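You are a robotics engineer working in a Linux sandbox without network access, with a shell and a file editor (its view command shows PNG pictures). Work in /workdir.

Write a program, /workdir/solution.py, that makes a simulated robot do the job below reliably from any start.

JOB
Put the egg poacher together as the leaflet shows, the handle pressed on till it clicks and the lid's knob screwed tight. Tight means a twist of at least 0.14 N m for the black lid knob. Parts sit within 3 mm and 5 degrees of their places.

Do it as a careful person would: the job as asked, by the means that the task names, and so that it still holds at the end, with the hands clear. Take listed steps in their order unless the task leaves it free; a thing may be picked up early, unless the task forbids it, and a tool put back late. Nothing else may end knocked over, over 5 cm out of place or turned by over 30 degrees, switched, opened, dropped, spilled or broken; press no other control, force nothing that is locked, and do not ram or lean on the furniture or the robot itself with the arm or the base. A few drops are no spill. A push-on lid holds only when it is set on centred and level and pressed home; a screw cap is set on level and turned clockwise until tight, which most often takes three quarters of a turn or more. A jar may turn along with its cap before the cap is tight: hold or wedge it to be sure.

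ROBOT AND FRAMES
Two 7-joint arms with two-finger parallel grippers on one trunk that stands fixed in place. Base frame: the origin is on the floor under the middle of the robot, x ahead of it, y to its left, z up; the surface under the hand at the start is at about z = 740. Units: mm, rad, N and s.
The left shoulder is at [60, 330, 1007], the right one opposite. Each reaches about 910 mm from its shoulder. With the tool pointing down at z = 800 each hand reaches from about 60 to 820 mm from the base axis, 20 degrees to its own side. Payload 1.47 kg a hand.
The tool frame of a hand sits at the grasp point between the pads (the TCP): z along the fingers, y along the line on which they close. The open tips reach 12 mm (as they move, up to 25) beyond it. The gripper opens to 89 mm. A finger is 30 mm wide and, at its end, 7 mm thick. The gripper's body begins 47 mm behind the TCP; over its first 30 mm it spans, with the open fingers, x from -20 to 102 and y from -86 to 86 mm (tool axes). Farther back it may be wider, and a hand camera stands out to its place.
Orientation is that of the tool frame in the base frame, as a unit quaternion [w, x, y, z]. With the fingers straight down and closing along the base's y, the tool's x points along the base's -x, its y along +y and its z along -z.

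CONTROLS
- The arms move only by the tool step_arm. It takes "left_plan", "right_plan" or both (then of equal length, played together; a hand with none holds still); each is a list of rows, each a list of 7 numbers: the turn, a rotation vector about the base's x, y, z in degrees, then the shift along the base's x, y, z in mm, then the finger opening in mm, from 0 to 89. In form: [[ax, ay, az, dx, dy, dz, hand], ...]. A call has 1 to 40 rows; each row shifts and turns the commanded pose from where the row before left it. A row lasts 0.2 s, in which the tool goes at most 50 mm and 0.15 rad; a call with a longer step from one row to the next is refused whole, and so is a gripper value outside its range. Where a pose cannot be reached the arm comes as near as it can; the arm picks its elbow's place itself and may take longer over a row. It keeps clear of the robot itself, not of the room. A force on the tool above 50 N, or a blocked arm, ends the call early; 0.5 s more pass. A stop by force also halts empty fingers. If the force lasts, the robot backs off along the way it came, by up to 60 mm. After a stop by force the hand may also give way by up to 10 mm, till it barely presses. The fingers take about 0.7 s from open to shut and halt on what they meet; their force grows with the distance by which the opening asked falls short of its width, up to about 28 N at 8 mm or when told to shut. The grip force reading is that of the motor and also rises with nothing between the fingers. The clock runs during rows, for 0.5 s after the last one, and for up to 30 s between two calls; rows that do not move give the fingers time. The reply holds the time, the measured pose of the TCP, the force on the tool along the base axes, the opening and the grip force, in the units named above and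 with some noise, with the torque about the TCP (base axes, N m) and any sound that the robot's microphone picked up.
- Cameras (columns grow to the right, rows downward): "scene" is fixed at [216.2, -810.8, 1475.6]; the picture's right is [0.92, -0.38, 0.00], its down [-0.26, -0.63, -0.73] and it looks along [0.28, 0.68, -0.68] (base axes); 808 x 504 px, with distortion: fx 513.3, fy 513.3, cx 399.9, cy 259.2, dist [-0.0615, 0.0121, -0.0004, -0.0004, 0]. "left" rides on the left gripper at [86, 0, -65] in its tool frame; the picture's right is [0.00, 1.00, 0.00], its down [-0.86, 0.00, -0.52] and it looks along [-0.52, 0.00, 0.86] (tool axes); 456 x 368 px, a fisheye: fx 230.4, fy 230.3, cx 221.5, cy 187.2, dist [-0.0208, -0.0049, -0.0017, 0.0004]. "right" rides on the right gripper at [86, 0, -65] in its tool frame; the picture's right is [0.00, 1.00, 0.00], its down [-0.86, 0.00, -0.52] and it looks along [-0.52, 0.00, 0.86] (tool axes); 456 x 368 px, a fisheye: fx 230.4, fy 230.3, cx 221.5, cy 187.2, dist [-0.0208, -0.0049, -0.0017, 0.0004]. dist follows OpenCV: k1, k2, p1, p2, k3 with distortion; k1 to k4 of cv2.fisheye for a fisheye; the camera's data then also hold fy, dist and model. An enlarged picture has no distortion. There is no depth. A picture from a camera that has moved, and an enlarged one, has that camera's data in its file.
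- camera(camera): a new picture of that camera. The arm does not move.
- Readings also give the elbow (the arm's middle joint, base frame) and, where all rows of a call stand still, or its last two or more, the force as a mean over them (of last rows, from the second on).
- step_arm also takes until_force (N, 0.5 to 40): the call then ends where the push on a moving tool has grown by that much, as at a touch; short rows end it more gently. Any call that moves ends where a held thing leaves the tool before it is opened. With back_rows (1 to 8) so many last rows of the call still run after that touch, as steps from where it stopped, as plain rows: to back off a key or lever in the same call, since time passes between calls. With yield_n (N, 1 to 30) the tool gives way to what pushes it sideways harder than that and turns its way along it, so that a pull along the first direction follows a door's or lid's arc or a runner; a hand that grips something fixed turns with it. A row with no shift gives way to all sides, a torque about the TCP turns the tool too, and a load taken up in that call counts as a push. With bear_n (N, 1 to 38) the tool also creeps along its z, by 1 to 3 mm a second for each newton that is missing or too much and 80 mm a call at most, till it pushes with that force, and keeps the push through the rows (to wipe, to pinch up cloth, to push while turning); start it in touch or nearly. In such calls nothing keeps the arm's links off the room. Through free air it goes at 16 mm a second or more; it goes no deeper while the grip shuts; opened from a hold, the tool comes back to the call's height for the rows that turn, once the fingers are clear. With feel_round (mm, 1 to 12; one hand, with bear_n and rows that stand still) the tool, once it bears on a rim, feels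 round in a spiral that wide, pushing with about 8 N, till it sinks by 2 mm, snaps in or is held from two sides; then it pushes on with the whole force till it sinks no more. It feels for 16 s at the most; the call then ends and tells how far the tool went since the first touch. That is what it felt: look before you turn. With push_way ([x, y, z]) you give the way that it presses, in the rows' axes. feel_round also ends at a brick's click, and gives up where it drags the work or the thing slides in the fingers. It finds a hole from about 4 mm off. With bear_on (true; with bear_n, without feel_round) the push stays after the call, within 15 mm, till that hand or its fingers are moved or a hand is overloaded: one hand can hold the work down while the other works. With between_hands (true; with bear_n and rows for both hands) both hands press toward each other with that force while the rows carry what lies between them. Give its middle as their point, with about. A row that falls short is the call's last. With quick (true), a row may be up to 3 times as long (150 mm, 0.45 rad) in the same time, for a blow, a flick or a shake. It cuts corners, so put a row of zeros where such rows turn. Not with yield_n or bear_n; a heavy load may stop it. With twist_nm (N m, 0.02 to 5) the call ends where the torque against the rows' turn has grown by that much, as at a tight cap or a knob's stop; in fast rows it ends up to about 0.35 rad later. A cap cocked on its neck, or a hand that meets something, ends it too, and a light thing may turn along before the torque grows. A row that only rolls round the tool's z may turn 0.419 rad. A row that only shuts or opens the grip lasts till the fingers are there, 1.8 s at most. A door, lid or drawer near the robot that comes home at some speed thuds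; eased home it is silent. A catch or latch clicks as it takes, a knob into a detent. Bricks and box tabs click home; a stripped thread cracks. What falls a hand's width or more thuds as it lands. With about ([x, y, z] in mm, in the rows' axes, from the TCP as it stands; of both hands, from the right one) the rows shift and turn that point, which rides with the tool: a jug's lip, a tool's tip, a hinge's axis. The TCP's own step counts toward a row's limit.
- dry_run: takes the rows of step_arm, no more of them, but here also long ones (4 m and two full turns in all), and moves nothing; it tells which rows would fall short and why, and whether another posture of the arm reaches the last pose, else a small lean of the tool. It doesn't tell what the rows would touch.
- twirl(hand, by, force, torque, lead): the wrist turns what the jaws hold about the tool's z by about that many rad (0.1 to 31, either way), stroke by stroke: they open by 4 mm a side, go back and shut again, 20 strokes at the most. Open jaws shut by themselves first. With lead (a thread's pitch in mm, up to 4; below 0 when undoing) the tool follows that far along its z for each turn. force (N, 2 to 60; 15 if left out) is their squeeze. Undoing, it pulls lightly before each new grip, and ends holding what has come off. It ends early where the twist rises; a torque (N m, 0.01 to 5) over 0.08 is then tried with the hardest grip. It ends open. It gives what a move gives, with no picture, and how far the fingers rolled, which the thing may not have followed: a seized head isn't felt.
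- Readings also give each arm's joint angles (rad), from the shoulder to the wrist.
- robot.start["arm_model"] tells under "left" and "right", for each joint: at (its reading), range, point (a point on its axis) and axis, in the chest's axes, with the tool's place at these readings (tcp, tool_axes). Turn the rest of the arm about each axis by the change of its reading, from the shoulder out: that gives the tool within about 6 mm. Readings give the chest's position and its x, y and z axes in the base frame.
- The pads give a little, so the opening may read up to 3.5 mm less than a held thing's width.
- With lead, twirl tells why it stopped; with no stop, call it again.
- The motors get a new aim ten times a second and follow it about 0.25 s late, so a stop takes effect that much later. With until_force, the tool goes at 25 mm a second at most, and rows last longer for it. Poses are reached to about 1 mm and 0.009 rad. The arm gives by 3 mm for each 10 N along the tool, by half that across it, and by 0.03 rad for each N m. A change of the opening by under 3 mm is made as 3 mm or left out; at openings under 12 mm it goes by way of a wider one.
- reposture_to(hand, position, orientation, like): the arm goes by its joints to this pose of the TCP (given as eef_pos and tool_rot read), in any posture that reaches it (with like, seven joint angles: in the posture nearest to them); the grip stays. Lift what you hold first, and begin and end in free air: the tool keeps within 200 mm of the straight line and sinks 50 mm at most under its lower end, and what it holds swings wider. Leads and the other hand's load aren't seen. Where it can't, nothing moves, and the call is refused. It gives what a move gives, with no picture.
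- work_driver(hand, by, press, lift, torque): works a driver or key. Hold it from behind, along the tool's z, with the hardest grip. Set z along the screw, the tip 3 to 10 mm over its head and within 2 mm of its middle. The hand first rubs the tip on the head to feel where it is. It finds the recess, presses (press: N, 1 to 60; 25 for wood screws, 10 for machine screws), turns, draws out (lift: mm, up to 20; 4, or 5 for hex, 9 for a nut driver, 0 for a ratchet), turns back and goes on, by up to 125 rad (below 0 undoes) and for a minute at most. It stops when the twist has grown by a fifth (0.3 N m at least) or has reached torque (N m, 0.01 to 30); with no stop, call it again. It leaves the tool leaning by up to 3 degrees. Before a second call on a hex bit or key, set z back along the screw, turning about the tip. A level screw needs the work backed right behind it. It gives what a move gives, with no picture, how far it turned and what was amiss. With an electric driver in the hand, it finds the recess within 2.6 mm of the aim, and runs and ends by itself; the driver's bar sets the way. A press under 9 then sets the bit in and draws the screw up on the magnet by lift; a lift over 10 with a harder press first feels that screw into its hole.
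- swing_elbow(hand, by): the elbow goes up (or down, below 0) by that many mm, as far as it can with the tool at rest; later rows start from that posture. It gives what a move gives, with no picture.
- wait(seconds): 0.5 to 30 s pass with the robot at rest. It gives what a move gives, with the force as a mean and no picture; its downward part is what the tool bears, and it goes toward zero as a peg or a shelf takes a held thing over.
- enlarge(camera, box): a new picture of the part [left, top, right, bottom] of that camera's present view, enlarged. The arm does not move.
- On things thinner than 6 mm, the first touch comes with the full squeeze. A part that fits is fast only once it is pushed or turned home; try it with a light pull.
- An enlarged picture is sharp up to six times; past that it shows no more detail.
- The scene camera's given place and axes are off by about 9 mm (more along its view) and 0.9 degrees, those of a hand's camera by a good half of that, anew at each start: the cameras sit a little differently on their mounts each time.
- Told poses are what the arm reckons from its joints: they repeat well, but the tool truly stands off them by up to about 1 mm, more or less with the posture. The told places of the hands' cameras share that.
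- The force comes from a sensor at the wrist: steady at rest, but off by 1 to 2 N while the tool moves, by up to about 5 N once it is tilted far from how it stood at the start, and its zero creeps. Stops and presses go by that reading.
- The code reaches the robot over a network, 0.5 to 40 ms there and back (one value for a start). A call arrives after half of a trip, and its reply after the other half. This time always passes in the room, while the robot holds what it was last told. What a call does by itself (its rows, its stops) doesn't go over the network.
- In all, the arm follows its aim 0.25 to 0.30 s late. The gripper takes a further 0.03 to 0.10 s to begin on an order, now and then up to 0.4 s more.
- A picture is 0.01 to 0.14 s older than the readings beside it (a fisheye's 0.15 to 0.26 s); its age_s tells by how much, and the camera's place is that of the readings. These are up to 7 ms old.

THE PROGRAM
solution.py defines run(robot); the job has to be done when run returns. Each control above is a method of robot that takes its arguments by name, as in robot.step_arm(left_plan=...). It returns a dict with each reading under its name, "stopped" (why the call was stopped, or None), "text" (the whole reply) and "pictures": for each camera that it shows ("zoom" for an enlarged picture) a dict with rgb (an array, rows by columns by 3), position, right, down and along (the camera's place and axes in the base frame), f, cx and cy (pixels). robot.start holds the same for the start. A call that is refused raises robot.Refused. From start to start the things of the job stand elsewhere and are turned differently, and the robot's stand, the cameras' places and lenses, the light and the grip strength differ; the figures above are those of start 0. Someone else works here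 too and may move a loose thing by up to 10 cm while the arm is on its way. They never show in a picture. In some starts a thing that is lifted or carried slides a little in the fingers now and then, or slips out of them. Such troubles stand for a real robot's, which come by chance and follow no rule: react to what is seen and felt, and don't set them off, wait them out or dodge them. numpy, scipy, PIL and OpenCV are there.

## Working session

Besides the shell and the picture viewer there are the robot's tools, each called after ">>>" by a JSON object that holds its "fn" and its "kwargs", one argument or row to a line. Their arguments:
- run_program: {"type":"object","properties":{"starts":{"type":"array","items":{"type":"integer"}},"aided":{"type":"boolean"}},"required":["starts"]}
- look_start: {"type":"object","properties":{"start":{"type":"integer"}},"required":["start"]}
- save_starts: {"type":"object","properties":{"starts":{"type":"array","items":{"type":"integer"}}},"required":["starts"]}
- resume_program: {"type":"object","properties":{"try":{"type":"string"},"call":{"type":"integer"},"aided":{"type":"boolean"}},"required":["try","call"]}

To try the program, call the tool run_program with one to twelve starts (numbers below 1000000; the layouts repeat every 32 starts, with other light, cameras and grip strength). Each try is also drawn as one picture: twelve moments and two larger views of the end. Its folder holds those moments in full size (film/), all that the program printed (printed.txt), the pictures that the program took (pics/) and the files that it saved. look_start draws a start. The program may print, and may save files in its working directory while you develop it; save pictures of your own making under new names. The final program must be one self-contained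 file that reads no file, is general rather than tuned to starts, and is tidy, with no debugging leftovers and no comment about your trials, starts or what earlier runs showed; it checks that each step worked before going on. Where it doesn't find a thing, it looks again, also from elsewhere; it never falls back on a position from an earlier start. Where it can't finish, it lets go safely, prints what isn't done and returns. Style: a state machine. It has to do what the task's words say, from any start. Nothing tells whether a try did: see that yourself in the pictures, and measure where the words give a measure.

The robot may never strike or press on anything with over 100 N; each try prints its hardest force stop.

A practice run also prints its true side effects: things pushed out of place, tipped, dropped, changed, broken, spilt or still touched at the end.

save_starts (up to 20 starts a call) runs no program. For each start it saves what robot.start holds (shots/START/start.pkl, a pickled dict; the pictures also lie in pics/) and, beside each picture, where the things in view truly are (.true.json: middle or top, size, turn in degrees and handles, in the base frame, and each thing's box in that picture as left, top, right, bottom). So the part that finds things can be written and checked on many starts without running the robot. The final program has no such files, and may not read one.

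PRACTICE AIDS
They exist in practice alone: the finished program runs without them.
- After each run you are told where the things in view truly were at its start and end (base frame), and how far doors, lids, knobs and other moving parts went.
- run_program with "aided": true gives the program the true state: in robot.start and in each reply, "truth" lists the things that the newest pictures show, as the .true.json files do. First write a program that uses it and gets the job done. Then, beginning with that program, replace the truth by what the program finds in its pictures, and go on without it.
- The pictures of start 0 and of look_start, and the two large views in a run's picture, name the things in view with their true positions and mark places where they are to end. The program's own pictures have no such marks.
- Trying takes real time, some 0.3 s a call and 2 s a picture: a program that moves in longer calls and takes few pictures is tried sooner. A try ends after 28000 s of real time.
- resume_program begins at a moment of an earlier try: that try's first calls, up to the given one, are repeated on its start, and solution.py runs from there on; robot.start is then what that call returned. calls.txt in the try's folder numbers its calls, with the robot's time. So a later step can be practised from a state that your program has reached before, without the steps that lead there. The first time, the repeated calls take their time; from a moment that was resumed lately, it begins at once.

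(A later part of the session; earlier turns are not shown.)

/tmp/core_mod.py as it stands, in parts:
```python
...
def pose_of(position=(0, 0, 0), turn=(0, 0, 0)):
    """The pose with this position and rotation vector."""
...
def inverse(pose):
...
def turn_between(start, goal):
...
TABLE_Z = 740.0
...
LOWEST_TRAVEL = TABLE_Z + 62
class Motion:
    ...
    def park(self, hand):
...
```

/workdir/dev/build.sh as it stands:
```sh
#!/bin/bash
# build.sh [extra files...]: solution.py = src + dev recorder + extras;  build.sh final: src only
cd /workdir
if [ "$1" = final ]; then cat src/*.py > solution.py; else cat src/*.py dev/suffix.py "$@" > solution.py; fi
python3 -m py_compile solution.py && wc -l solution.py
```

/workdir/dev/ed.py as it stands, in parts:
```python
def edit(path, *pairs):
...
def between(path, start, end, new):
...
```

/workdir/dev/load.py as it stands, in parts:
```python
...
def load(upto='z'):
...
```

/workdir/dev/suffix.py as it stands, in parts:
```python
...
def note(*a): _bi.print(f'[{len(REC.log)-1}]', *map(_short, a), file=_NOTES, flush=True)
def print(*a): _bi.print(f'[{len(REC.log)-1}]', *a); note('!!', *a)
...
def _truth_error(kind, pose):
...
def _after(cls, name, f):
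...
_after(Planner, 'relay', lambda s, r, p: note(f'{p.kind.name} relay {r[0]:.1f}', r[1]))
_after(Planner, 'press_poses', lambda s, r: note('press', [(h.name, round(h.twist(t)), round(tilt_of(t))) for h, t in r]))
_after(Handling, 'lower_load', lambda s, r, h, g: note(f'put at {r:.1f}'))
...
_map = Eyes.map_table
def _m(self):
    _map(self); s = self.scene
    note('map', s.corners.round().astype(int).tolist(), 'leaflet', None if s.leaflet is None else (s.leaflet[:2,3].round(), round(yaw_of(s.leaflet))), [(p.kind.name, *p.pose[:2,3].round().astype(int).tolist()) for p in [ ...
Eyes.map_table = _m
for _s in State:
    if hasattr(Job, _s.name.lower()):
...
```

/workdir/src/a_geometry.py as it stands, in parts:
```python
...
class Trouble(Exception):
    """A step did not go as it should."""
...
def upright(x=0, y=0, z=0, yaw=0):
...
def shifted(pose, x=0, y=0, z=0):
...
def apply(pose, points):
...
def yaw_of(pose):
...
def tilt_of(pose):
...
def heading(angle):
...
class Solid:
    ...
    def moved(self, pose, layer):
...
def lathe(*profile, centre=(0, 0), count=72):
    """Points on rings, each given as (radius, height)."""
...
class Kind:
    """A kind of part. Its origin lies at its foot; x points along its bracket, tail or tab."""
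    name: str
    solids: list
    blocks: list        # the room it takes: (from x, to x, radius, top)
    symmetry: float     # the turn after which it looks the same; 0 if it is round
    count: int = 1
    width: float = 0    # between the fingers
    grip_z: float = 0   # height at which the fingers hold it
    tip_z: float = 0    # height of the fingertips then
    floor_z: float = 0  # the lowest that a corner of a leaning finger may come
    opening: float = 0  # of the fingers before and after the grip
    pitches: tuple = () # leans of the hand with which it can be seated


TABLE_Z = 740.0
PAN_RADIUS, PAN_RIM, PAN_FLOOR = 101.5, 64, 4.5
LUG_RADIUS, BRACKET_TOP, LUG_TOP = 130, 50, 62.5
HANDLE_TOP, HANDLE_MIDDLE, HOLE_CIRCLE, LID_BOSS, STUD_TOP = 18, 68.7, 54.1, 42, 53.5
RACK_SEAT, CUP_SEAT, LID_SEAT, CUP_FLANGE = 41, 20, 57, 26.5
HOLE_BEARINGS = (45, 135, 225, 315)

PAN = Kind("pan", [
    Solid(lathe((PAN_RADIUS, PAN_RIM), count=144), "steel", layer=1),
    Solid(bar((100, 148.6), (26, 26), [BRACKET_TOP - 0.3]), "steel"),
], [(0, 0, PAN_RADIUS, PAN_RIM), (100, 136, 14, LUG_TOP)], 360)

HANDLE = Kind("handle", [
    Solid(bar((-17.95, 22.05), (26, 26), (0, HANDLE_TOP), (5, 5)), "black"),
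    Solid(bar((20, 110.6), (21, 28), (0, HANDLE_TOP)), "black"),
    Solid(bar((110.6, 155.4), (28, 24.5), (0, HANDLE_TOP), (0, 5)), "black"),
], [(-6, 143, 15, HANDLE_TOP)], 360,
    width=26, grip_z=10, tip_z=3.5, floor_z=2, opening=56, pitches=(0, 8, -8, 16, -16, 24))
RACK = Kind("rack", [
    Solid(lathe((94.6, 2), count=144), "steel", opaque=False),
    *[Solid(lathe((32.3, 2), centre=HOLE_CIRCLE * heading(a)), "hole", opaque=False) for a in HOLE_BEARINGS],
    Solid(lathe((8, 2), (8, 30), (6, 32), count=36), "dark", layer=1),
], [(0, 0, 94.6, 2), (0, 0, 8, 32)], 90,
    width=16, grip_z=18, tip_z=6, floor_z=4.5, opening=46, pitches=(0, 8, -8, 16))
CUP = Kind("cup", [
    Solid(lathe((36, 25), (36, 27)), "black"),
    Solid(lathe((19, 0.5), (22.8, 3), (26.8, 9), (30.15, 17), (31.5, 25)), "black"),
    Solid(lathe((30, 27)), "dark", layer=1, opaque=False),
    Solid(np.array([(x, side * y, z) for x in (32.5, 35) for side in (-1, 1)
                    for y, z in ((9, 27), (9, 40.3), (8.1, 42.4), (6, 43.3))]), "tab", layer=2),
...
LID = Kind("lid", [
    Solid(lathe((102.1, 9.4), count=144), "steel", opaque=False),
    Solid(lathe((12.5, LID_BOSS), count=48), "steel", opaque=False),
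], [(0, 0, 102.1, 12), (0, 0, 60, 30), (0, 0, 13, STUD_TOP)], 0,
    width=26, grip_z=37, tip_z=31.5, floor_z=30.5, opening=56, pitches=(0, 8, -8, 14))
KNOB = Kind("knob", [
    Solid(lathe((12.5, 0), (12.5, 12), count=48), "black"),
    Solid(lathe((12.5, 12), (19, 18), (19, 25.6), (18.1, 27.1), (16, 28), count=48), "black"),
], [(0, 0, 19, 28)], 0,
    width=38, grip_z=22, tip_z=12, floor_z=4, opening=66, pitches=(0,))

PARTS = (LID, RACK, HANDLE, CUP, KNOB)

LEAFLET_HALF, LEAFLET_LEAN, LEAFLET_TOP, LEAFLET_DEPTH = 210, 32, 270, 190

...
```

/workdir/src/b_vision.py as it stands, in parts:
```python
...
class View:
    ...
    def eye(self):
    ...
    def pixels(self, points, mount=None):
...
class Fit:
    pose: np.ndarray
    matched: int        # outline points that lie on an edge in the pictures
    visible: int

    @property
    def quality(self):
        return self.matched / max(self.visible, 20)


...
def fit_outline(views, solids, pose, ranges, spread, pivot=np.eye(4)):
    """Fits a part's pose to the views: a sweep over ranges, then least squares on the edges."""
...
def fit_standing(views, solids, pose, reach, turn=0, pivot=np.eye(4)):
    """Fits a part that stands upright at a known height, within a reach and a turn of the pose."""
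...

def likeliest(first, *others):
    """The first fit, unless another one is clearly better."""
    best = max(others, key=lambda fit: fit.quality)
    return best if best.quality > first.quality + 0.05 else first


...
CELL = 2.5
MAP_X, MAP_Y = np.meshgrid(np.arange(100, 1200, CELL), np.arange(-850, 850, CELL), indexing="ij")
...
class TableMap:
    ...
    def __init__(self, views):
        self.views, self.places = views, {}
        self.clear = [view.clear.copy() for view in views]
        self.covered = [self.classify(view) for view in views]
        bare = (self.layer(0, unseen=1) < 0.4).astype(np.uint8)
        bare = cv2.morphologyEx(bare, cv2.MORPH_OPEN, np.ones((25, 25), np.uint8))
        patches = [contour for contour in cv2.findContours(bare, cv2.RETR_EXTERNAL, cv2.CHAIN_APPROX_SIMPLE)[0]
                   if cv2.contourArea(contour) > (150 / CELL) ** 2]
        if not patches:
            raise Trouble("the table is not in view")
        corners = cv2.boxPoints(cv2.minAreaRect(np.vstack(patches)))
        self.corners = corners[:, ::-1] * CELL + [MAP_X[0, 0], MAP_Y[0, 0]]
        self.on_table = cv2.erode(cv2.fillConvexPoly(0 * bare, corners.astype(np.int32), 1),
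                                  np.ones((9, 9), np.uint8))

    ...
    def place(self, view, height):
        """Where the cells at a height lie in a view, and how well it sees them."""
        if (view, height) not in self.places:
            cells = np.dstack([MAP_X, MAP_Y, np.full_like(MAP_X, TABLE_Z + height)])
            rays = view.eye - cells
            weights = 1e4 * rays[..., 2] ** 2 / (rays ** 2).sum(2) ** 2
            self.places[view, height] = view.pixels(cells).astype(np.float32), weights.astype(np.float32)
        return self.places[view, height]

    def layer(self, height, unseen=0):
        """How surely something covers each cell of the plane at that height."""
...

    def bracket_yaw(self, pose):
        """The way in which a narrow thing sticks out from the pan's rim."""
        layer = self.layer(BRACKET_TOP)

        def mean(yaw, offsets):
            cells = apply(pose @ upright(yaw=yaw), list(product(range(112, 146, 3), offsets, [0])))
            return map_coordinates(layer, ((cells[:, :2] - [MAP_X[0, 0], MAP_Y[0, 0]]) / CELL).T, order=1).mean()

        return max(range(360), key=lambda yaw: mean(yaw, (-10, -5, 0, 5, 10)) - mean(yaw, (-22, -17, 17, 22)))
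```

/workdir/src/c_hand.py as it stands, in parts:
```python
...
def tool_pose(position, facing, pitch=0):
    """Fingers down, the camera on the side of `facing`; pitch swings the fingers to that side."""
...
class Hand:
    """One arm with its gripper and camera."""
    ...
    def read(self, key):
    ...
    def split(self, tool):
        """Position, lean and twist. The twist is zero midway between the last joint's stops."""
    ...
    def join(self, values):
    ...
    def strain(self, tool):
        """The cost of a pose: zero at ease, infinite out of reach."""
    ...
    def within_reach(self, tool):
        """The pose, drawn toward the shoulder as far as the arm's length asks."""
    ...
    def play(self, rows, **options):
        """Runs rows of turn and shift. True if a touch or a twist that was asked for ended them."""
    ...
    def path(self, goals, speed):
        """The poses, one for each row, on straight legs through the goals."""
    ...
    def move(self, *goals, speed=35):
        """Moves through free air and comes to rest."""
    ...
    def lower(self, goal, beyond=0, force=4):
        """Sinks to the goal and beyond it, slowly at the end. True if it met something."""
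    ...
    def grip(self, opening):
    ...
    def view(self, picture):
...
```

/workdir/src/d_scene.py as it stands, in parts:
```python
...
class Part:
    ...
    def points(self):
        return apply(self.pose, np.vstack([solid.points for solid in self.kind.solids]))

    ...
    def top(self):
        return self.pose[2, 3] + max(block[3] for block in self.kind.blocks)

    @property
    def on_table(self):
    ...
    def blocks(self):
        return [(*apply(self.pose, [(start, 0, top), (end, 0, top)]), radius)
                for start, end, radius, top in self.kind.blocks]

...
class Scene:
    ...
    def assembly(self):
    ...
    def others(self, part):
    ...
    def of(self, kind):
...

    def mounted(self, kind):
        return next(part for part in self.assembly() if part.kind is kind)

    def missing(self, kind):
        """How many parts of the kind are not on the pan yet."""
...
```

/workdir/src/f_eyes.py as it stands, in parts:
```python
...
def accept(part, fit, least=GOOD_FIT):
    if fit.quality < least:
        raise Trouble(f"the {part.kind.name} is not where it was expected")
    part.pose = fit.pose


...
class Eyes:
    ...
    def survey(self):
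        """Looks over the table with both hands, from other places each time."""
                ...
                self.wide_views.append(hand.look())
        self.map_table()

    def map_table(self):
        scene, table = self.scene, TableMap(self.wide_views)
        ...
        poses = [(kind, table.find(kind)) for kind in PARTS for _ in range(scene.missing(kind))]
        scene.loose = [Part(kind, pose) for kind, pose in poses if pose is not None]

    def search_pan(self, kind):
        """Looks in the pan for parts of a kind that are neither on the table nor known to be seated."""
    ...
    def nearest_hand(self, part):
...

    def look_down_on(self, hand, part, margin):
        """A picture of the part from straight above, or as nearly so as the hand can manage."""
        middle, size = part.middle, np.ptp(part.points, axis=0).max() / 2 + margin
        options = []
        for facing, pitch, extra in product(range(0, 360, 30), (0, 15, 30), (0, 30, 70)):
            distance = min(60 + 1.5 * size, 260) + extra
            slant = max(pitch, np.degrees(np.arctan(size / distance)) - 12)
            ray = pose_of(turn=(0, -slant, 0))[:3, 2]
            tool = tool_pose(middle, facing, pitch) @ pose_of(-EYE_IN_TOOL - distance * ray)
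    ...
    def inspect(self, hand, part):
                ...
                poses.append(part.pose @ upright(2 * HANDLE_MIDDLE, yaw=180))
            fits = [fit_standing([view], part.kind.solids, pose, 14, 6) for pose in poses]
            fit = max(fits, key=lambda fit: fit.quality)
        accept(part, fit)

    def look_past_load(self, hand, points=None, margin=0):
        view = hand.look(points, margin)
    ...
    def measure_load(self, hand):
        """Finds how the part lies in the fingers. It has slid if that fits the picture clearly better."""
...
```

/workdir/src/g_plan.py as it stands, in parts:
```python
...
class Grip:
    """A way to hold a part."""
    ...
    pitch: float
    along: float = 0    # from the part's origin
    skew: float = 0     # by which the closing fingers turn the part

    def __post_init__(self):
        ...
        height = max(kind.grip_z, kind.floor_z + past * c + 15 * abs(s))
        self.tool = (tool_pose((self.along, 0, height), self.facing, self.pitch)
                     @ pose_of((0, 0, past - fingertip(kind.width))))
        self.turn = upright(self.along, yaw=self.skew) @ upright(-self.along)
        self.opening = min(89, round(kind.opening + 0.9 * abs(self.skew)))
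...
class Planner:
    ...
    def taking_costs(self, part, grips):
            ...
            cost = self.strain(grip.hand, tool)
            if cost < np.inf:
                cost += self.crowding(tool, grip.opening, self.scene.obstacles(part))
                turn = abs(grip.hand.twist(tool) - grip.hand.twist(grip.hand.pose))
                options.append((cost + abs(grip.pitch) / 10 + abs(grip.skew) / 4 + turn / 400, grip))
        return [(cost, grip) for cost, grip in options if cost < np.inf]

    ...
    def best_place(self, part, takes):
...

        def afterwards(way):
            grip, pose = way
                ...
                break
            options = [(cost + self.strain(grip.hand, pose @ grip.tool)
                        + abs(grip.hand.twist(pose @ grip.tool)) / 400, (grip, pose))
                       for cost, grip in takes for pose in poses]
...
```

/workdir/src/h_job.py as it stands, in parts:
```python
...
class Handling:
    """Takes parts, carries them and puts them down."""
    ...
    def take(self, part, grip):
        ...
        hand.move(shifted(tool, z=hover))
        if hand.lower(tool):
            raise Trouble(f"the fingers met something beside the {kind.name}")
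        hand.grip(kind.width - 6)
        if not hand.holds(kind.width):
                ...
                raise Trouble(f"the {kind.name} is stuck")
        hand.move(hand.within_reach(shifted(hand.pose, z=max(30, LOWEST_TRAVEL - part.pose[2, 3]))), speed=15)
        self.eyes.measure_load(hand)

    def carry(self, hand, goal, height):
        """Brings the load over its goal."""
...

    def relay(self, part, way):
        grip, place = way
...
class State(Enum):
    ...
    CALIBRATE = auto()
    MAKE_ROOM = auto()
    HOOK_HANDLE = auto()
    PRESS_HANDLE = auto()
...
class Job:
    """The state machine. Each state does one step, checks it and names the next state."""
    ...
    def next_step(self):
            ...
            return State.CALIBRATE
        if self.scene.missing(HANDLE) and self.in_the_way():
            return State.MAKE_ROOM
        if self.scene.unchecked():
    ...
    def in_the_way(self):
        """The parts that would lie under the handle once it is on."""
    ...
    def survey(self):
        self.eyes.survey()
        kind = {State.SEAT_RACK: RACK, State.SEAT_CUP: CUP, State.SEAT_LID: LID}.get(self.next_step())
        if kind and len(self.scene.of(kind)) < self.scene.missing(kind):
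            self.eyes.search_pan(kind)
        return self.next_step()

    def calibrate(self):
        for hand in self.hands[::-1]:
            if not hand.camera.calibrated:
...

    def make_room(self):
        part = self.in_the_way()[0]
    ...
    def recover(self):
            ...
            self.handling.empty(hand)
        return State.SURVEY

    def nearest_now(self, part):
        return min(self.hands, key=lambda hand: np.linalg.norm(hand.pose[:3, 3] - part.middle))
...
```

```bash
cd /workdir/dev; cat > slips.py <<'EOF'
"""slips.py RUNGLOB: what happened at each slip"""
import pickle,glob,sys,numpy as np,os
np.set_printoptions(precision=0,suppress=True,linewidth=200)
for d in sorted(sum([glob.glob('/workdir/runs/'+g) for g in sys.argv[1:]],[])):
    if not os.path.exists(d+'/log.pkl') or 'left the tool' not in open(d+'/printed.txt').read(): continue
    log=pickle.load(open(d+'/log.pkl','rb'))
    for i,(n,k,r) in enumerate(log):
        if r.get('stopped') and 'left the tool' in r['stopped']:
            h='left' if '(left' in r['stopped'] else 'right'
            j=max(j for j in range(i) if log[j][0]=='step_arm' and h+'_plan' in log[j][1] and len(log[j][1][h+'_plan'])==1 and not any(log[j][1][h+'_plan'][0][:6]))
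            prev=next(x[2] for x in log[i-1::-1] if 'time_s' in x[2] and h+'_eef_pos' in x[2])
            rows=np.array(k[h+'_plan']); row=int(r['stopped'].split('row ')[1].split()[0]) if 'row ' in r['stopped'] else len(rows)
            print(d.split('/')[-1],i,h,'t',r['time_s'],'since grip',round(r['time_s']-log[j][2]['time_s'],1),'grip at',np.array(log[j][2][h+'_eef_pos']),'w',log[j][2][h+'_opening'],'now',np.array(r[h+'_eef_pos']),'op',r[h+'_opening'],'row',row,'/',len(rows),rows[row-1][:6], r.get('heard'))
            p=np.array(r[h+'_eef_pos'][:2]); w=log[j][2][h+'_opening']
            key='rack' if w<20 else 'cup' if w>60 else 'knob' if w>33 else None
            for x in log[i+1:i+40]:
                T=[t for t in x[2].get('truth') or [] if x[2].get('pictures') and (key in t['name'] and (key!='cup' or 'rack' not in t['name']) if key else 'handle' in t['name'] or 'glass' in t['name'])]
                T=[t for t in T if np.linalg.norm(t['centre'][:2]-p)<170]
                if T:
                    t=min(T,key=lambda t:np.linalg.norm(t['centre'][:2]-p)); print('     ->',t['name'],np.array(t['centre']),'tilt',t['tilt'],'off',np.array(t['centre'][:2])-p); break
EOF
python3 slips.py '01[89]*' '02*'
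```

```text
018_start5 248 left t 457.6 since grip 1.0 grip at [601.  21. 810.] w 0.0 now [587.  29. 842.] op 0.0 row 3 / 16 [  0.   0.  -7. -22.  23.  11.] None
019_start2 59 right t 121.1 since grip 1.6 grip at [ 710. -541.  768.] w 26.0 now [ 710. -541.  831.] op 0.0 row 7 / 7 [0. 0. 0. 0. 0. 0.] None
     -> clip-on pan handle [ 751. -490.  749.] tilt 0 off [41. 51.]
020_start11 70 right t 127.2 since grip 1.8 grip at [ 725. -368.  768.] w 26.1 now [ 725. -368.  831.] op 0.0 row 7 / 7 [0. 0. 0. 0. 0. 0.] None
     -> clip-on pan handle [ 775. -417.  749.] tilt 0 off [ 50. -49.]
020_start11 153 left t 280.2 since grip 1.4 grip at [ 499. -170.  770.] w 15.8 now [ 499. -170.  831.] op 0.0 row 5 / 7 [ 0.  0.  0.  0.  0. 12.] None
     -> cup rack [ 500. -171.  756.] tilt 0 off [ 1. -1.]
020_start11 195 left t 348.1 since grip 4.4 grip at [ 498. -170.  771.] w 15.8 now [608.  23. 856.] op 0.0 row 8 / 12 [ 0.  0.  5. 16. 29. -0.] None
     -> cup rack [539. -96. 790.] tilt 22 off [ -69. -119.]
020_start13 67 right t 117.4 since grip 1.9 grip at [ 783. -316.  769.] w 27.4 now [ 783. -316.  832.] op 0.0 row 7 / 7 [0. 0. 0. 0. 0. 0.] None
     -> clip-on pan handle [ 834. -285.  749.] tilt 0 off [51. 31.]
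020_start2 70 right t 123.9 since grip 1.7 grip at [ 710. -540.  768.] w 26.0 now [ 710. -541.  831.] op 0.0 row 7 / 7 [0. 0. 0. 0. 0. 0.] None
     -> clip-on pan handle [ 751. -492.  749.] tilt 0 off [41. 49.]
020_start2 209 left t 362.9 since grip 3.5 grip at [575. 448. 778.] w 72.0 now [569. 384. 866.] op 0.0 row 4 / 12 [  0.  -0.  -7.  -3. -31.  -0.] None
     -> black poaching cup [540. 541. 753.] tilt 166 off [-29. 157.]
021_start43 123 left t 215.8 since grip 3.8 grip at [ 501. -169.  771.] w 16.0 now [564. -55. 857.] op 0.0 row 6 / 12 [ 0.  0.  6. 16. 28. -0.] None
     -> cup rack [ 535. -117.  756.] tilt 0 off [-29. -62.]
022_start13 102 right t 174.5 since grip 1.4 grip at [ 843. -304.  771.] w 26.6 now [ 842. -304.  830.] op 20.0 row 5 / 7 [ 0.  0.  0.  0.  0. 12.] None
     -> clip-on pan handle [ 903. -262.  749.] tilt 0 off [61. 42.]
022_start2 276 right t 460.8 since grip 3.9 grip at [ 726. -357.  776.] w 37.5 now [ 678. -265.  907.] op 30.8 row 6 / 12 [  0.  -0.   1. -15.  28.  -0.] thud
     -> black lid knob [ 838. -300.  756.] tilt 68 off [160. -35.]
022_start65 115 right t 205.6 since grip 1.7 grip at [ 533. -331.  772.] w 15.9 now [ 532. -330.  834.] op 3.6 row 7 / 7 [0. 0. 0. 0. 0. 0.] None
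     -> cup rack [ 533. -328.  756.] tilt 0 off [1. 2.]
```

```bash
cd /workdir/dev
python3 - <<'EOF'
import pickle
s=pickle.load(open('/workdir/shots/0/start.pkl','rb'))
print(s['arm_model']['right'] if not isinstance(s['arm_model']['right'],dict) else {k:(v if k!='joints' else [j['range'] for j in v]) for k,v in s['arm_model']['right'].items()})
EOF
cat > x_lean.py <<'EOF'

def _run(robot):
    job = Job(robot); out = {}
    for hand in job.hands:
        for h in job.hands: h.move(h.home)
        for x, y, facing in product((350, 450, 550, 650, 750), (0, 150, 300), range(0, 360, 30)):
            at = lambda p, z=35: tool_pose((x, y * hand.side, TABLE_Z + z), facing * hand.side, p) @ pose_of((0, 0, -12))
            try:
                poses = hand.path([hand.within_reach(at(0, 150))], 45)
            except Exception as e:
                continue
            poses = poses[1::2] + poses[-1:] if len(poses) > 28 else poses
            n = len(poses)
            poses = [hand.pose] + poses + [at(p, max(35, 150 - 3 * p)) for p in range(8, 81, 8)]
            rows = [[*map(float, turn_between(a, b)), *map(float, b[:3, 3] - a[:3, 3]), 89.] for a, b in zip(poses, poses[1:])]
            try: r = robot.dry_run(**{hand.name + '_plan': rows})
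            except robot.Refused as e: r = {'text': 'refused ' + str(e)}
            out[hand.name, x, y, facing] = n, r['text']
    _pickle.dump(out, open('lean.pkl', 'wb'))
EOF
./build.sh dev/x_lean.py
```

```text
{'at': [0.96011, -0.17279, -0.4407, 2.00556, -0.07662, 1.29329, -2.59653], 'range': [[-3.05433, 3.05433], [-2.02458, 2.05949], [-3.05433, 3.05433], [-0.05236, 3.15905], [-3.05433, 3.05433], [-1.65806, 3.10669], [-3.05433, 3.05433]], 'point': [[60.0, -330.0, 0.0], [60.0, -330.0, 0.0], [31.1, -371.3, 288.6], [76.3, -345.8, 296.8], [378.9, -168.8, 277.3], [378.9, -168.8, 277.3], [443.9, -129.3, 180.3]], 'axis': [[0.0, 0.0, 1.0], [-0.8192, 0.5734, 0.0], [-0.0986, -0.1409, 0.9851], [-0.5, 0.8629, 0.0733], [0.8219, 0.4995, -0.2739], [-0.5194, 0.8545, -0.0002], [0.0002, -0.0001, -1.0]], 'slides': [False, False, False, False, False, False, False], 'tcp': [443.9, -129.3, 30.5], 'tool_axes': [[-1.0, -0.001, -0.0002], [-0.001, 1.0, -0.0001], [0.0002, -0.0001, -1.0]]}
1930 solution.py
```

>>> {"fn": "run_program", "kwargs": {
  "starts": [0],
  "aided": true
}}

```text
start 0: the program ran to its end; ended at 22 s after 366 calls; force stops 0; side effects: none; picture: runs/023_start0/film.png
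truly, at the start (base frame, mm): steel poaching pan middle [614.0, -53.0, 772.0], turned -51.0 degrees; cup rack middle [564.0, -221.0, 756.0], turned -50.0 degrees; black poaching cup middle [714.0, 110.0, 761.0], turned -56.0 degrees; black poaching cup middle [718.0, 261.0, 761.0], turned 68.0 degrees; black poaching cup middle [643.0, 393.0, 761.0], turned 9.0 degrees; black poaching cup middle [462.0, 410.0, 761.0], turned -142.0 degrees; glass poacher lid middle [510.0, 212.0, 766.0], turned -93.0 degrees; black lid knob middle [640.0, -413.0, 754.0], turned 78.0 degrees; clip-on pan handle middle [517.0, -510.0, 749.0], turned 148.0 degrees
truly, at the end (base frame, mm): steel poaching pan middle [614.0, -53.0, 772.0], turned -51.0 degrees; cup rack middle [564.0, -221.0, 756.0], turned -50.0 degrees; black poaching cup middle [714.0, 110.0, 761.0], turned -56.0 degrees; black poaching cup middle [718.0, 261.0, 761.0], turned 68.0 degrees; black poaching cup middle [643.0, 393.0, 761.0], turned 9.0 degrees; black poaching cup middle [462.0, 410.0, 761.0], turned -142.0 degrees; glass poacher lid middle [510.0, 212.0, 766.0], turned -93.0 degrees; black lid knob middle [640.0, -413.0, 754.0], turned 78.0 degrees; clip-on pan handle middle [517.0, -510.0, 749.0], turned 148.0 degrees
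[366] end; cpu 2
```

```bash
cd /workdir/dev; python3 - <<'EOF'
import pickle,re,collections
o=pickle.load(open('/workdir/runs/023_start0/lean.pkl','rb'))
c=collections.Counter(re.sub(r'[-\d.]+','#',t)[:260] for n,t in o.values())
for k,v in c.most_common(6): print(v,k)
print(o['right',450,150,90]); print(o['right',450,150,0])
EOF
```

```text
228 every row is in reach
15 right hand would fall short: row #, #, #, #, #, #, #, #, #, # (row #: the arm is stretched; short by # mm and # rad; no clear posture reaches the last pose from here)
14 left hand would fall short: row #, #, #, #, #, #, #, #, #, # (row #: the arm is stretched; short by # mm and # rad; no clear posture reaches the last pose from here)
8 right hand would fall short: row #, #, # (row #: the arm is stretched; short by # mm and # rad; no clear posture reaches the last pose from here; it does with the tool turned by [#, #, #] rad about the base axes)
7 left hand would fall short: row #, #, # (row #: the arm is stretched; short by # mm and # rad; no clear posture reaches the last pose from here; it does with the tool turned by [#, #, #] rad about the base axes)
6 left hand would fall short: row #, # (row #: the arm is stretched; short by # mm and # rad; no clear posture reaches the last pose from here; it does with the tool turned by [#, #, #] rad about the base axes)
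(11, 'every row is in reach')
(6, 'every row is in reach')
```

```bash
cd /workdir/dev; python3 - <<'EOF'
import pickle,re,collections
from load import *
C=load()
o=pickle.load(open('/workdir/runs/023_start0/lean.pkl','rb'))
H=C.Hand(None,'right',{})
print('facing       ',*[f'{f:3d}' for f in range(0,360,30)],'   | model')
for x in (350,450,550,650,750):
  for y in (0,150,300):
    row=[];mod=[]
    for f in range(0,360,30):
        n,t=o.get(('right',x,y,f),(0,None))
        if t is None: row.append('  ?')
        elif t.startswith('every'): row.append('  .')
        else:
            rows=[int(a)-n for a in re.findall(r'\d+',t.split('(')[0])]; row.append(f'{8*min(rows):3d}' if max(rows)>=9 else f' ^{max(rows)%10}')
        s=[H.strain(C.tool_pose((x,-y,775),-f,p)@C.pose_of((0,0,-12))) for p in (24,48,72)]
        mod.append(''.join('x' if v==np.inf else str(min(9,int(v))) for v in s))
    print(f'right {x} {y:3d}',*row,'   |',*mod)
EOF
```

```text
facing          0  30  60  90 120 150 180 210 240 270 300 330    | model
right 350   0   .   .   .   .  72  80   .   .   .   .   .   .    | 1xx 000 000 123 xxx xxx 111 000 000 2xx xxx xxx
right 350 150   .   .   .   .   .   .   .   .   .   .   .  64    | xxx 000 000 011 22x xxx 222 011 000 000 xxx xxx
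right 350 300  56   .   .   .   .   .   .   .   .   .   .  80    | xxx xxx xx0 000 112 xxx xxx 222 011 000 xx0 xxx
right 450   0   .   .   .  72  56  56  64   .   .   .   .   .    | 1xx 000 000 11x xxx xxx 12x 000 000 02x xxx xxx
right 450 150   .   .   .   .   .  80  80   .   .   .   .   .    | xxx 000 000 001 223 xxx 2xx 111 000 000 xxx xxx
right 450 300   .   .   .   .   .   .   .   .   .   .   .   .    | xxx xxx 000 000 111 2xx xxx 222 011 000 000 xxx
right 550   0   .   .   .  56  40  32  40  64   .   .   .   .    | 0xx 000 000 0xx 3xx xxx 2xx 03x 000 002 2xx xxx
right 550 150   .   .   .   .  64  48  56  72   .   .   .   .    | xxx 02x 000 000 13x xxx xxx 11x 000 000 1xx xxx
right 550 300   .   .   .   .   .  64  56  64   .   .   .   .    | xxx xxx 000 000 013 23x xxx 22x 001 000 000 xxx
right 650   0   .   .  72  24  16  16  16  24  64   .   .   .    | 0xx 000 02x xxx xxx xxx xxx xxx 02x 000 0xx 2xx
right 650 150   .   .   .  64  32  24  24  40  72   .   .   .    | xxx 01x 000 02x 3xx xxx xxx 2xx 01x 000 0xx xxx
right 650 300   .   .   .   .  56  32  32  40  64   .   .   .    | xxx 1xx 000 000 0xx 3xx xxx 2xx 03x 000 001 1xx
right 750   0  ^1  ^2   8   8   8   8   8   8   8  ^2  ^1  ^1    | 0xx 300 xxx xxx xxx xxx xxx xxx xxx x23 02x 0xx
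right 750 150   .   .   .   8   8   8   8   8   8   .   .   .    | 0xx 00x 102 xxx xxx xxx xxx xxx xxx 112 00x 0xx
right 750 300   .   .   .  56  16   8   8   8  16  64   .   .    | 1xx 0xx 000 2xx xxx xxx xxx xxx xxx 13x 000 0xx
```

```bash
cd /workdir/dev; cp -r ../src /workdir/dev/src_022; cat > tmp_e.py <<'EOF'
from ed import *
edit('src/a_geometry.py',
'''    pitches: tuple = () # leans of the hand with which it can be seated
''','''    pitches: tuple = () # leans of the hand with which it can be seated
    tipping: float = 0  # of a part that has fallen over: the turn about y that helps it up

    @property
    def points(self):
        return np.vstack([solid.points for solid in self.solids])

    def fallen(self, tilt):
        """The same part lying on the table, its x axis raised by tilt; the origin under the grip."""
        turn = pose_of(turn=(0, -tilt, 0)) @ pose_of((0, 0, -self.grip_z))
        points = apply(turn, self.points)
        height, radius = -points[:, 2].min(), np.hypot(*points.T[:2]).max()
        solids = [replace(solid.moved(shifted(turn, z=height), 0), edge="black")
                  for solid in self.solids if solid.opaque]
        return replace(self, solids=solids, blocks=[(0, 0, radius, np.ptp(points[:, 2]))], symmetry=360,
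                       grip_z=height, tip_z=max(2, height - 10), floor_z=1.5, tipping=min(tilt, 85))
''',
'''PARTS = (LID, RACK, HANDLE, CUP, KNOB)
''','''PARTS = (LID, RACK, HANDLE, CUP, KNOB)
FALLEN = {CUP: [CUP.fallen(166)], KNOB: [KNOB.fallen(70), KNOB.fallen(180)]}
''')
edit('src/b_vision.py',
'''        self.views, self.places = views, {}
''','''        self.views = views
''',
'''        if (view, height) not in self.places:
            cells = np.dstack([MAP_X, MAP_Y, np.full_like(MAP_X, TABLE_Z + height)])
            rays = view.eye - cells
            weights = 1e4 * rays[..., 2] ** 2 / (rays ** 2).sum(2) ** 2
            self.places[view, height] = view.pixels(cells).astype(np.float32), weights.astype(np.float32)
        return self.places[view, height]
''','''        cells = np.dstack([MAP_X, MAP_Y, np.full_like(MAP_X, TABLE_Z + height)])
        rays = view.eye - cells
        weights = 1e4 * rays[..., 2] ** 2 / (rays ** 2).sum(2) ** 2
        return view.pixels(cells).astype(np.float32), weights
''',
'''    def bracket_yaw(self''','''    def find_leaning(self, kind):
        """The pose of a rack or lid that lies askew, found by its rim, or None."""
        layers = [self.layer(height, unseen=0.5)[::2, ::2] for height in range(0, 200, 10)]
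        radius, _, height = kind.solids[0].points[0]
        best = 0.2, None
        for tilt, way, raised in product(range(4, 41, 6), range(0, 360, 20), (0, 20, 40)):
            pose = leaning(kind, tilt, way, raised)
            cells = np.round(apply(pose, lathe((radius - 4, height), (radius + 8, height), count=24))
                             / (2 * CELL, 2 * CELL, 10)).astype(int)
            covers = [np.roll(layers[z], (-x, -y), (0, 1)) for x, y, z in cells]
            score = (sum(covers[:24]) - sum(covers[24:])) / 24 * self.on_table[::2, ::2]
            cell = np.unravel_index(score.argmax(), score.shape)
            if score[cell] > best[0]:
                best = score[cell], shifted(pose, MAP_X[::2, ::2][cell], MAP_Y[::2, ::2][cell], TABLE_Z)
        return best[1]

    def bracket_yaw(self''',
'''def likeliest(''','''def leaning(kind, tilt, way, raised=0):
    """The pose of a part that leans one way, its lowest point raised this far over the origin."""
    pose = upright(yaw=way) @ pose_of(turn=(0, tilt, 0))
    return shifted(pose, z=raised - apply(pose, kind.points)[:, 2].min())


def fit_leaning(views, kind, pose):
    """Fits a rack or lid that may lie at any slant: first by its rim, then as a whole."""
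    for reach in (16, 8, 4):
        pose = fit_outline(views, kind.solids[:1], pose, (reach, reach, reach, reach / 2, reach / 2, 0),
                           (20, 20, 20, 10, 10, 0)).pose
    return fit_outline(views, kind.solids, pose, (0, 0, 0, 0, 0, kind.symmetry / 2), (3, 3, 3, 2, 2, 45))


def likeliest(''')
edit('src/d_scene.py',
'''    pose: np.ndarray

''','''    pose: np.ndarray
    doubtful: bool = False      # it may have fallen over, or lean on something

''',
'np.vstack([solid.points for solid in self.kind.solids]))','self.kind.points)',
'''        return self.pose[2, 3] + max(block[3] for block in self.kind.blocks)
''','''        return max(start[2] for start, _, _ in self.blocks())
''',
'''        return [(*apply(self.pose, [(start, 0, top), (end, 0, top)]), radius)
''','''        slope = np.hypot(*self.pose[:2, 2])
        return [(*apply(self.pose, [(start, 0, top), (end, 0, top)]) + (0, 0, radius * slope), radius)
''',
'''    def mounted(self''','''    def doubtful(self):
        return [part for part in self.loose if part.doubtful and part.kind is not HANDLE]

    def mounted(self''')
edit('src/f_eyes.py',
'''    if fit.quality < least:
''','''    part.doubtful = fit.quality < least
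    if part.doubtful:
''',
'''        scene.loose = [Part(kind, pose) for kind, pose in poses if pose is not None]
''','''        scene.loose = [Part(kind, pose) for kind, pose in poses if pose is not None]
        return table
''',
'''        self.map_table()

''','''        return self.map_table()

''',
'''    def look_down_on(self, hand, part, margin):
        """A picture of the part from straight above, or as nearly so as the hand can manage."""
''','''    def look_down_on(self, hand, part, margin, aslant=0):
        """A picture of the part from above, or aslant by an angle, as nearly as the hand can manage."""
''',
'''            distance = min(60 + 1.5 * size, 260) + extra
            slant = max(pitch, np.degrees(np.arctan(size / distance)) - 12)
''','''            distance = min(60 + 1.5 * size, 260) + extra + aslant
            slant = max(pitch + aslant, np.degrees(np.arctan(size / distance)) - 12)
''',
'''    def look_past_load(''','''    def inspect_doubtful(self, hand, part):
        """Finds out from two pictures whether a part stands, leans or has fallen over."""
        views = [self.look_down_on(hand, part, 30, aslant) for aslant in (0, 40)]
        if part.kind in FALLEN:
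            fits = {kind: best_fit(fit_standing(views, kind.solids, upright(*part.pose[:3, 3], yaw), 20, 15)
                                   for yaw in range(0, 360, 30)) for kind in (part.kind, *FALLEN[part.kind])}
            part.kind = max(fits, key=lambda kind: fits[kind].quality)
            return accept(part, fits[part.kind], 0.6)
        guesses = [part.pose] + [part.pose @ leaning(part.kind, 10, way) for way in range(0, 360, 60)]
        accept(part, best_fit(fit_leaning(views, part.kind, pose) for pose in guesses))

    def look_past_load(''',
'''            fits = [fit_standing([view], part.kind.solids, pose, 14, 6) for pose in poses]
            fit = max(fits, key=lambda fit: fit.quality)
''','''            fit = best_fit(fit_standing([view], part.kind.solids, pose, 14, 6) for pose in poses)
''')
edit('src/b_vision.py','''def likeliest(first, *others):
    """The first fit, unless another one is clearly better."""
    best = max(others, key=lambda fit: fit.quality)
''','''def best_fit(fits):
    return max(fits, key=lambda fit: fit.quality)


def likeliest(first, *others):
    """The first fit, unless another one is clearly better."""
    best = best_fit(others)
''')
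edit('src/g_plan.py',
'''    along: float = 0    # from the part's origin
''','''    along: float = 0    # from the part's origin, the way it faces
''',
'''        self.tool = (tool_pose((self.along, 0, height), self.facing, self.pitch)
''','''        spot = self.along * heading(self.facing)
        self.tool = (tool_pose((*spot, height), self.facing, self.pitch)
''',
'upright(self.along, yaw=self.skew) @ upright(-self.along)','upright(*spot, yaw=self.skew) @ upright(*-spot)',
'''                options.append((cost + abs(grip.pitch) / 10 + abs(grip.skew) / 4 + turn / 400, grip))
''','''                cost += abs(grip.pitch) / 10 + abs(grip.skew) / 4 + 10 * abs(tool[2, 1]) + turn / 400
                options.append((cost, grip))
''')
between('src/g_plan.py','    def relay(self','        def afterwards(','''    def easiest_grips(self, part, holds):
        grips = [Grip(hand, part.kind, *hold) for hold in holds for hand in self.hands]
        return sorted(self.taking_costs(part, grips), key=lambda pair: pair[0])[:8]

    def relay(self, part):
        """The cost, and the grip and place, for moving a part to where it is easy to take."""
        kind = part.kind
        pitches = [pitch for pitch in (0, 10, -10, 20, -20, 30, 40, 50) if kind is not LID or pitch <= 20]
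        if kind is HANDLE:
            holds = [(facing, pitch, along * heading(facing)[0], skew) for facing, pitch, along, skew
                     in product((0, 180), pitches, (0, 45, 90, 135), (0, 15, -15, 30, -30))]
        elif kind.tipping:
            holds = [(facing, pitch, 7 * np.sign(pitch), skew) for facing, pitch, skew
                     in product((0, 180), pitches, range(-45, 46, 15))]
        else:
            holds = product(range(0, 360, 15), pitches)
        return self.best_place(part, self.easiest_grips(part, holds))

    def righting(self, part):
        """The grip and place for tipping up a part that has fallen over, or None."""
        holds = [(180, pitch, 7 * np.sign(pitch), skew) for pitch, skew in product((-10, -20), (0, 15, -15))]
        return self.best_place(part, self.easiest_grips(part, holds), leaning(part.kind, part.kind.tipping, 0))[1]

    def best_place(self, part, takes, tipped=np.eye(4)):
        """The cost, and the grip and place, for setting a part down with one of these grips."""
        obstacles = self.scene.others(part) + self.scene.assembly()

''')
edit('src/g_plan.py','''            if cost < np.inf:
                was,''','''            if cost < np.inf and not part.kind.tipping:
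                was,''',
'''                break
            options = [(cost + self.strain''','''                break
            poses = [pose @ tipped for pose in poses]
            options = [(cost + self.strain''')
edit('src/h_job.py',
'''        if hand.lower(tool):
            raise Trouble(f"the fingers met something beside the {kind.name}")
''','''        if hand.lower(tool) and hand.pose[2, 3] > tool[2, 3] + 2:
            raise Trouble(f"the fingers met something beside the {kind.name}")
''',
'''        hand.move(hand.within_reach(shifted(hand.pose, z=max(30, LOWEST_TRAVEL - part.pose[2, 3]))), speed=15)
        self.eyes.measure_load(hand)
''','''        hand.move(hand.within_reach(shifted(hand.pose, z=max(30, LOWEST_TRAVEL - part.pose[2, 3]))), speed=15)
        if not kind.tipping:
            self.eyes.measure_load(hand)
''',
'''    MAKE_ROOM = auto()
''','''    STAND_UP = auto()
    MAKE_ROOM = auto()
''',
'''        if self.scene.missing(HANDLE) and self.in_the_way():
''','''        if self.scene.doubtful():
            return State.STAND_UP
        if self.scene.missing(HANDLE) and self.in_the_way():
''',
'''        self.eyes.survey()
''','''        table = self.eyes.survey()
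''',
'''            self.eyes.search_pan(kind)
''','''            self.eyes.search_pan(kind)
        if kind in (RACK, LID) and not self.scene.of(kind):
            pose = table.find_leaning(kind)
            self.scene.loose += [] if pose is None else [Part(kind, pose, doubtful=True)]
''',
'''    def make_room(self):''','''    def stand_up(self):
        """Looks well at a doubtful part. If it leans or has fallen over, sets it upright on the table."""
        part = self.scene.doubtful()[0]
        try:
            self.eyes.inspect_doubtful(self.eyes.nearest_hand(part), part)
        finally:
            part.doubtful = False
        if part.on_table and tilt_of(part.pose) < 3 and not part.kind.tipping:
            part.pose = upright(*part.pose[:2, 3], TABLE_Z, yaw_of(part.pose))
            return self.next_step()
        way = part.kind.tipping and self.planner.righting(part) or self.planner.relay(part)[1]
        if way is None:
            raise Trouble(f"the {part.kind.name} has tumbled out of reach")
        self.handling.relay(part, way)
        return State.SURVEY

    def make_room(self):''',
'''        return State.SURVEY

    def nearest_now''','''        return State.STAND_UP if self.scene.doubtful() else State.SURVEY

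    def nearest_now''')
edit('dev/suffix.py','''    _map(self); s = self.scene
''','''    table = _map(self); s = self.scene
''','''for p in [s.pan] + s.loose])
''','''for p in [s.pan] + s.loose])
    return table
''',
'''_after(Planner, 'press_poses',''','''_after(Planner, 'righting', lambda s, r, p: note(f'{p.kind.name} righting', r))
_after(TableMap, 'find_leaning', lambda s, r, k: note('leaning', k.name, None if r is None else (r[:3, 3].round(), round(tilt_of(r)), _truth_error(k, r))))
_after(Planner, 'press_poses',''')
EOF
python3 tmp_e.py; ./build.sh; python3 - <<'EOF'
from load import *
C=load()
for k,v in C.FALLEN.items():
    for f in v: print(f.name,f.blocks,f.grip_z,f.tip_z,f.tipping, f.points.min(0).round(1), f.points.max(0).round(1))
EOF
grep -h " inspect " ../runs/02[12]_*/notes.txt | awk '{a[$4]=a[$4]" "$6} END{for(k in a) print k, a[k]}' | python3 -c "
import sys
for l in sys.stdin:
    k,*v=l.split(); print(k,len(v),sorted(v)[:10])"
```

```text
2018 solution.py
cup [(0, 0, np.float64(38.78315723838797), np.float64(39.018541004295635))] 9.679483967864037 2 85 [-38.1 -36.    0. ] [35.2 36.  39. ]
knob [(0, 0, np.float64(25.30040013747189), np.float64(38.356033223893235))] 19.27060091298857 9.27060091298857 70 [-11.1 -19.    0. ] [24.9 19.  38.4]
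knob [(0, 0, np.float64(19.000000000000004), np.float64(28.000000000000004))] 6.0000000000000036 2 85 [-19. -19.   0.] [19. 19. 28.]
lid 24 ['0.90', '0.92', '0.93', '0.94', '0.95', '0.95', '0.95', '0.96', '0.96', '0.97']
knob 31 ['0.27', '0.29', '0.31', '1.00', '1.00', '1.00', '1.00', '1.00', '1.00', '1.00']
cup 108 ['0.06', '0.86', '0.90', '0.91', '0.92', '0.93', '0.93', '0.93', '0.93', '0.93']
rack 25 ['0.76', '0.82', '0.86', '0.88', '0.89', '0.90', '0.90', '0.91', '0.94', '0.95']
handle 27 ['0.66', '0.72', '0.75', '0.75', '0.82', '0.82', '0.84', '0.87', '0.88', '0.89']
```

```bash
cd /workdir/dev; cat > x_drop.py <<'EOF'

# development only: lets parts fall on the way, to practise the recovery
_DROPS = {'rack': 1, 'cup': 2, 'lid': 1, 'knob': 1}; _SALT = 1; _RNG = None
_carry = Handling.carry
def _c(self, hand, goal, height):
    global _RNG
    if _RNG is None: _RNG = np.random.default_rng(int(REC.start['pictures']['scene']['rgb'].sum()) + _SALT)
    kind = hand.load.kind
    if _DROPS.get(kind.name) and _sys._getframe(1).f_code.co_name != 'set_down':
        _DROPS[kind.name] -= 1
        end = hand.within_reach(shifted(goal, z=max(height, 80 - goal[2, 3] + TABLE_Z)) @ inverse(hand.held))
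        for other in self.motion.hands:
            if other is not hand: self.motion.park(other)
        start = shifted(hand.pose, z=max(0, end[2, 3] - hand.pose[2, 3]))
        way = end[:3, 3] - start[:3, 3]; far = np.linalg.norm(way)
        if kind.name in ('cup', 'knob') and _RNG.random() < 0.7:
            spot = shifted(start, *(way / far * _RNG.uniform(0, min(60, far))))
            spot = hand.join([*spot[:3, 3], 0, 0, 0, _RNG.choice([-80, 80])])
            hand.move(hand.within_reach(spot))
            tipped = hand.pose @ pose_of(turn=(0, 70, 0))
            if hand.strain(tipped) < np.inf: hand.move(tipped)
            o = hand.asked_opening; w = hand.pose[:3, 1] * 18
            REC.step_arm(**{hand.name + '_plan': [[0, 0, 0, 0, 0, 0, 89.]]}); hand.asked_opening = 89; hand.play([[0] * 6])
        else:
            hand.move(start)
            k = int(_RNG.uniform(0.1, 0.9) * far / 30); row = [0, 0, 0, *map(float, way / far * 30)]
            REC.step_arm(**{hand.name + '_plan': [row + [float(hand.asked_opening)]] * k + [row + [89.]] * 2}); hand.asked_opening = 89; hand.play([[0] * 6])
        raise Trouble(f'TEST DROP {kind.name} {_DROPS[kind.name]}')
    return _carry(self, hand, goal, height)
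Handling.carry = _c
EOF
./build.sh dev/x_drop.py
```

```text
2048 solution.py
```

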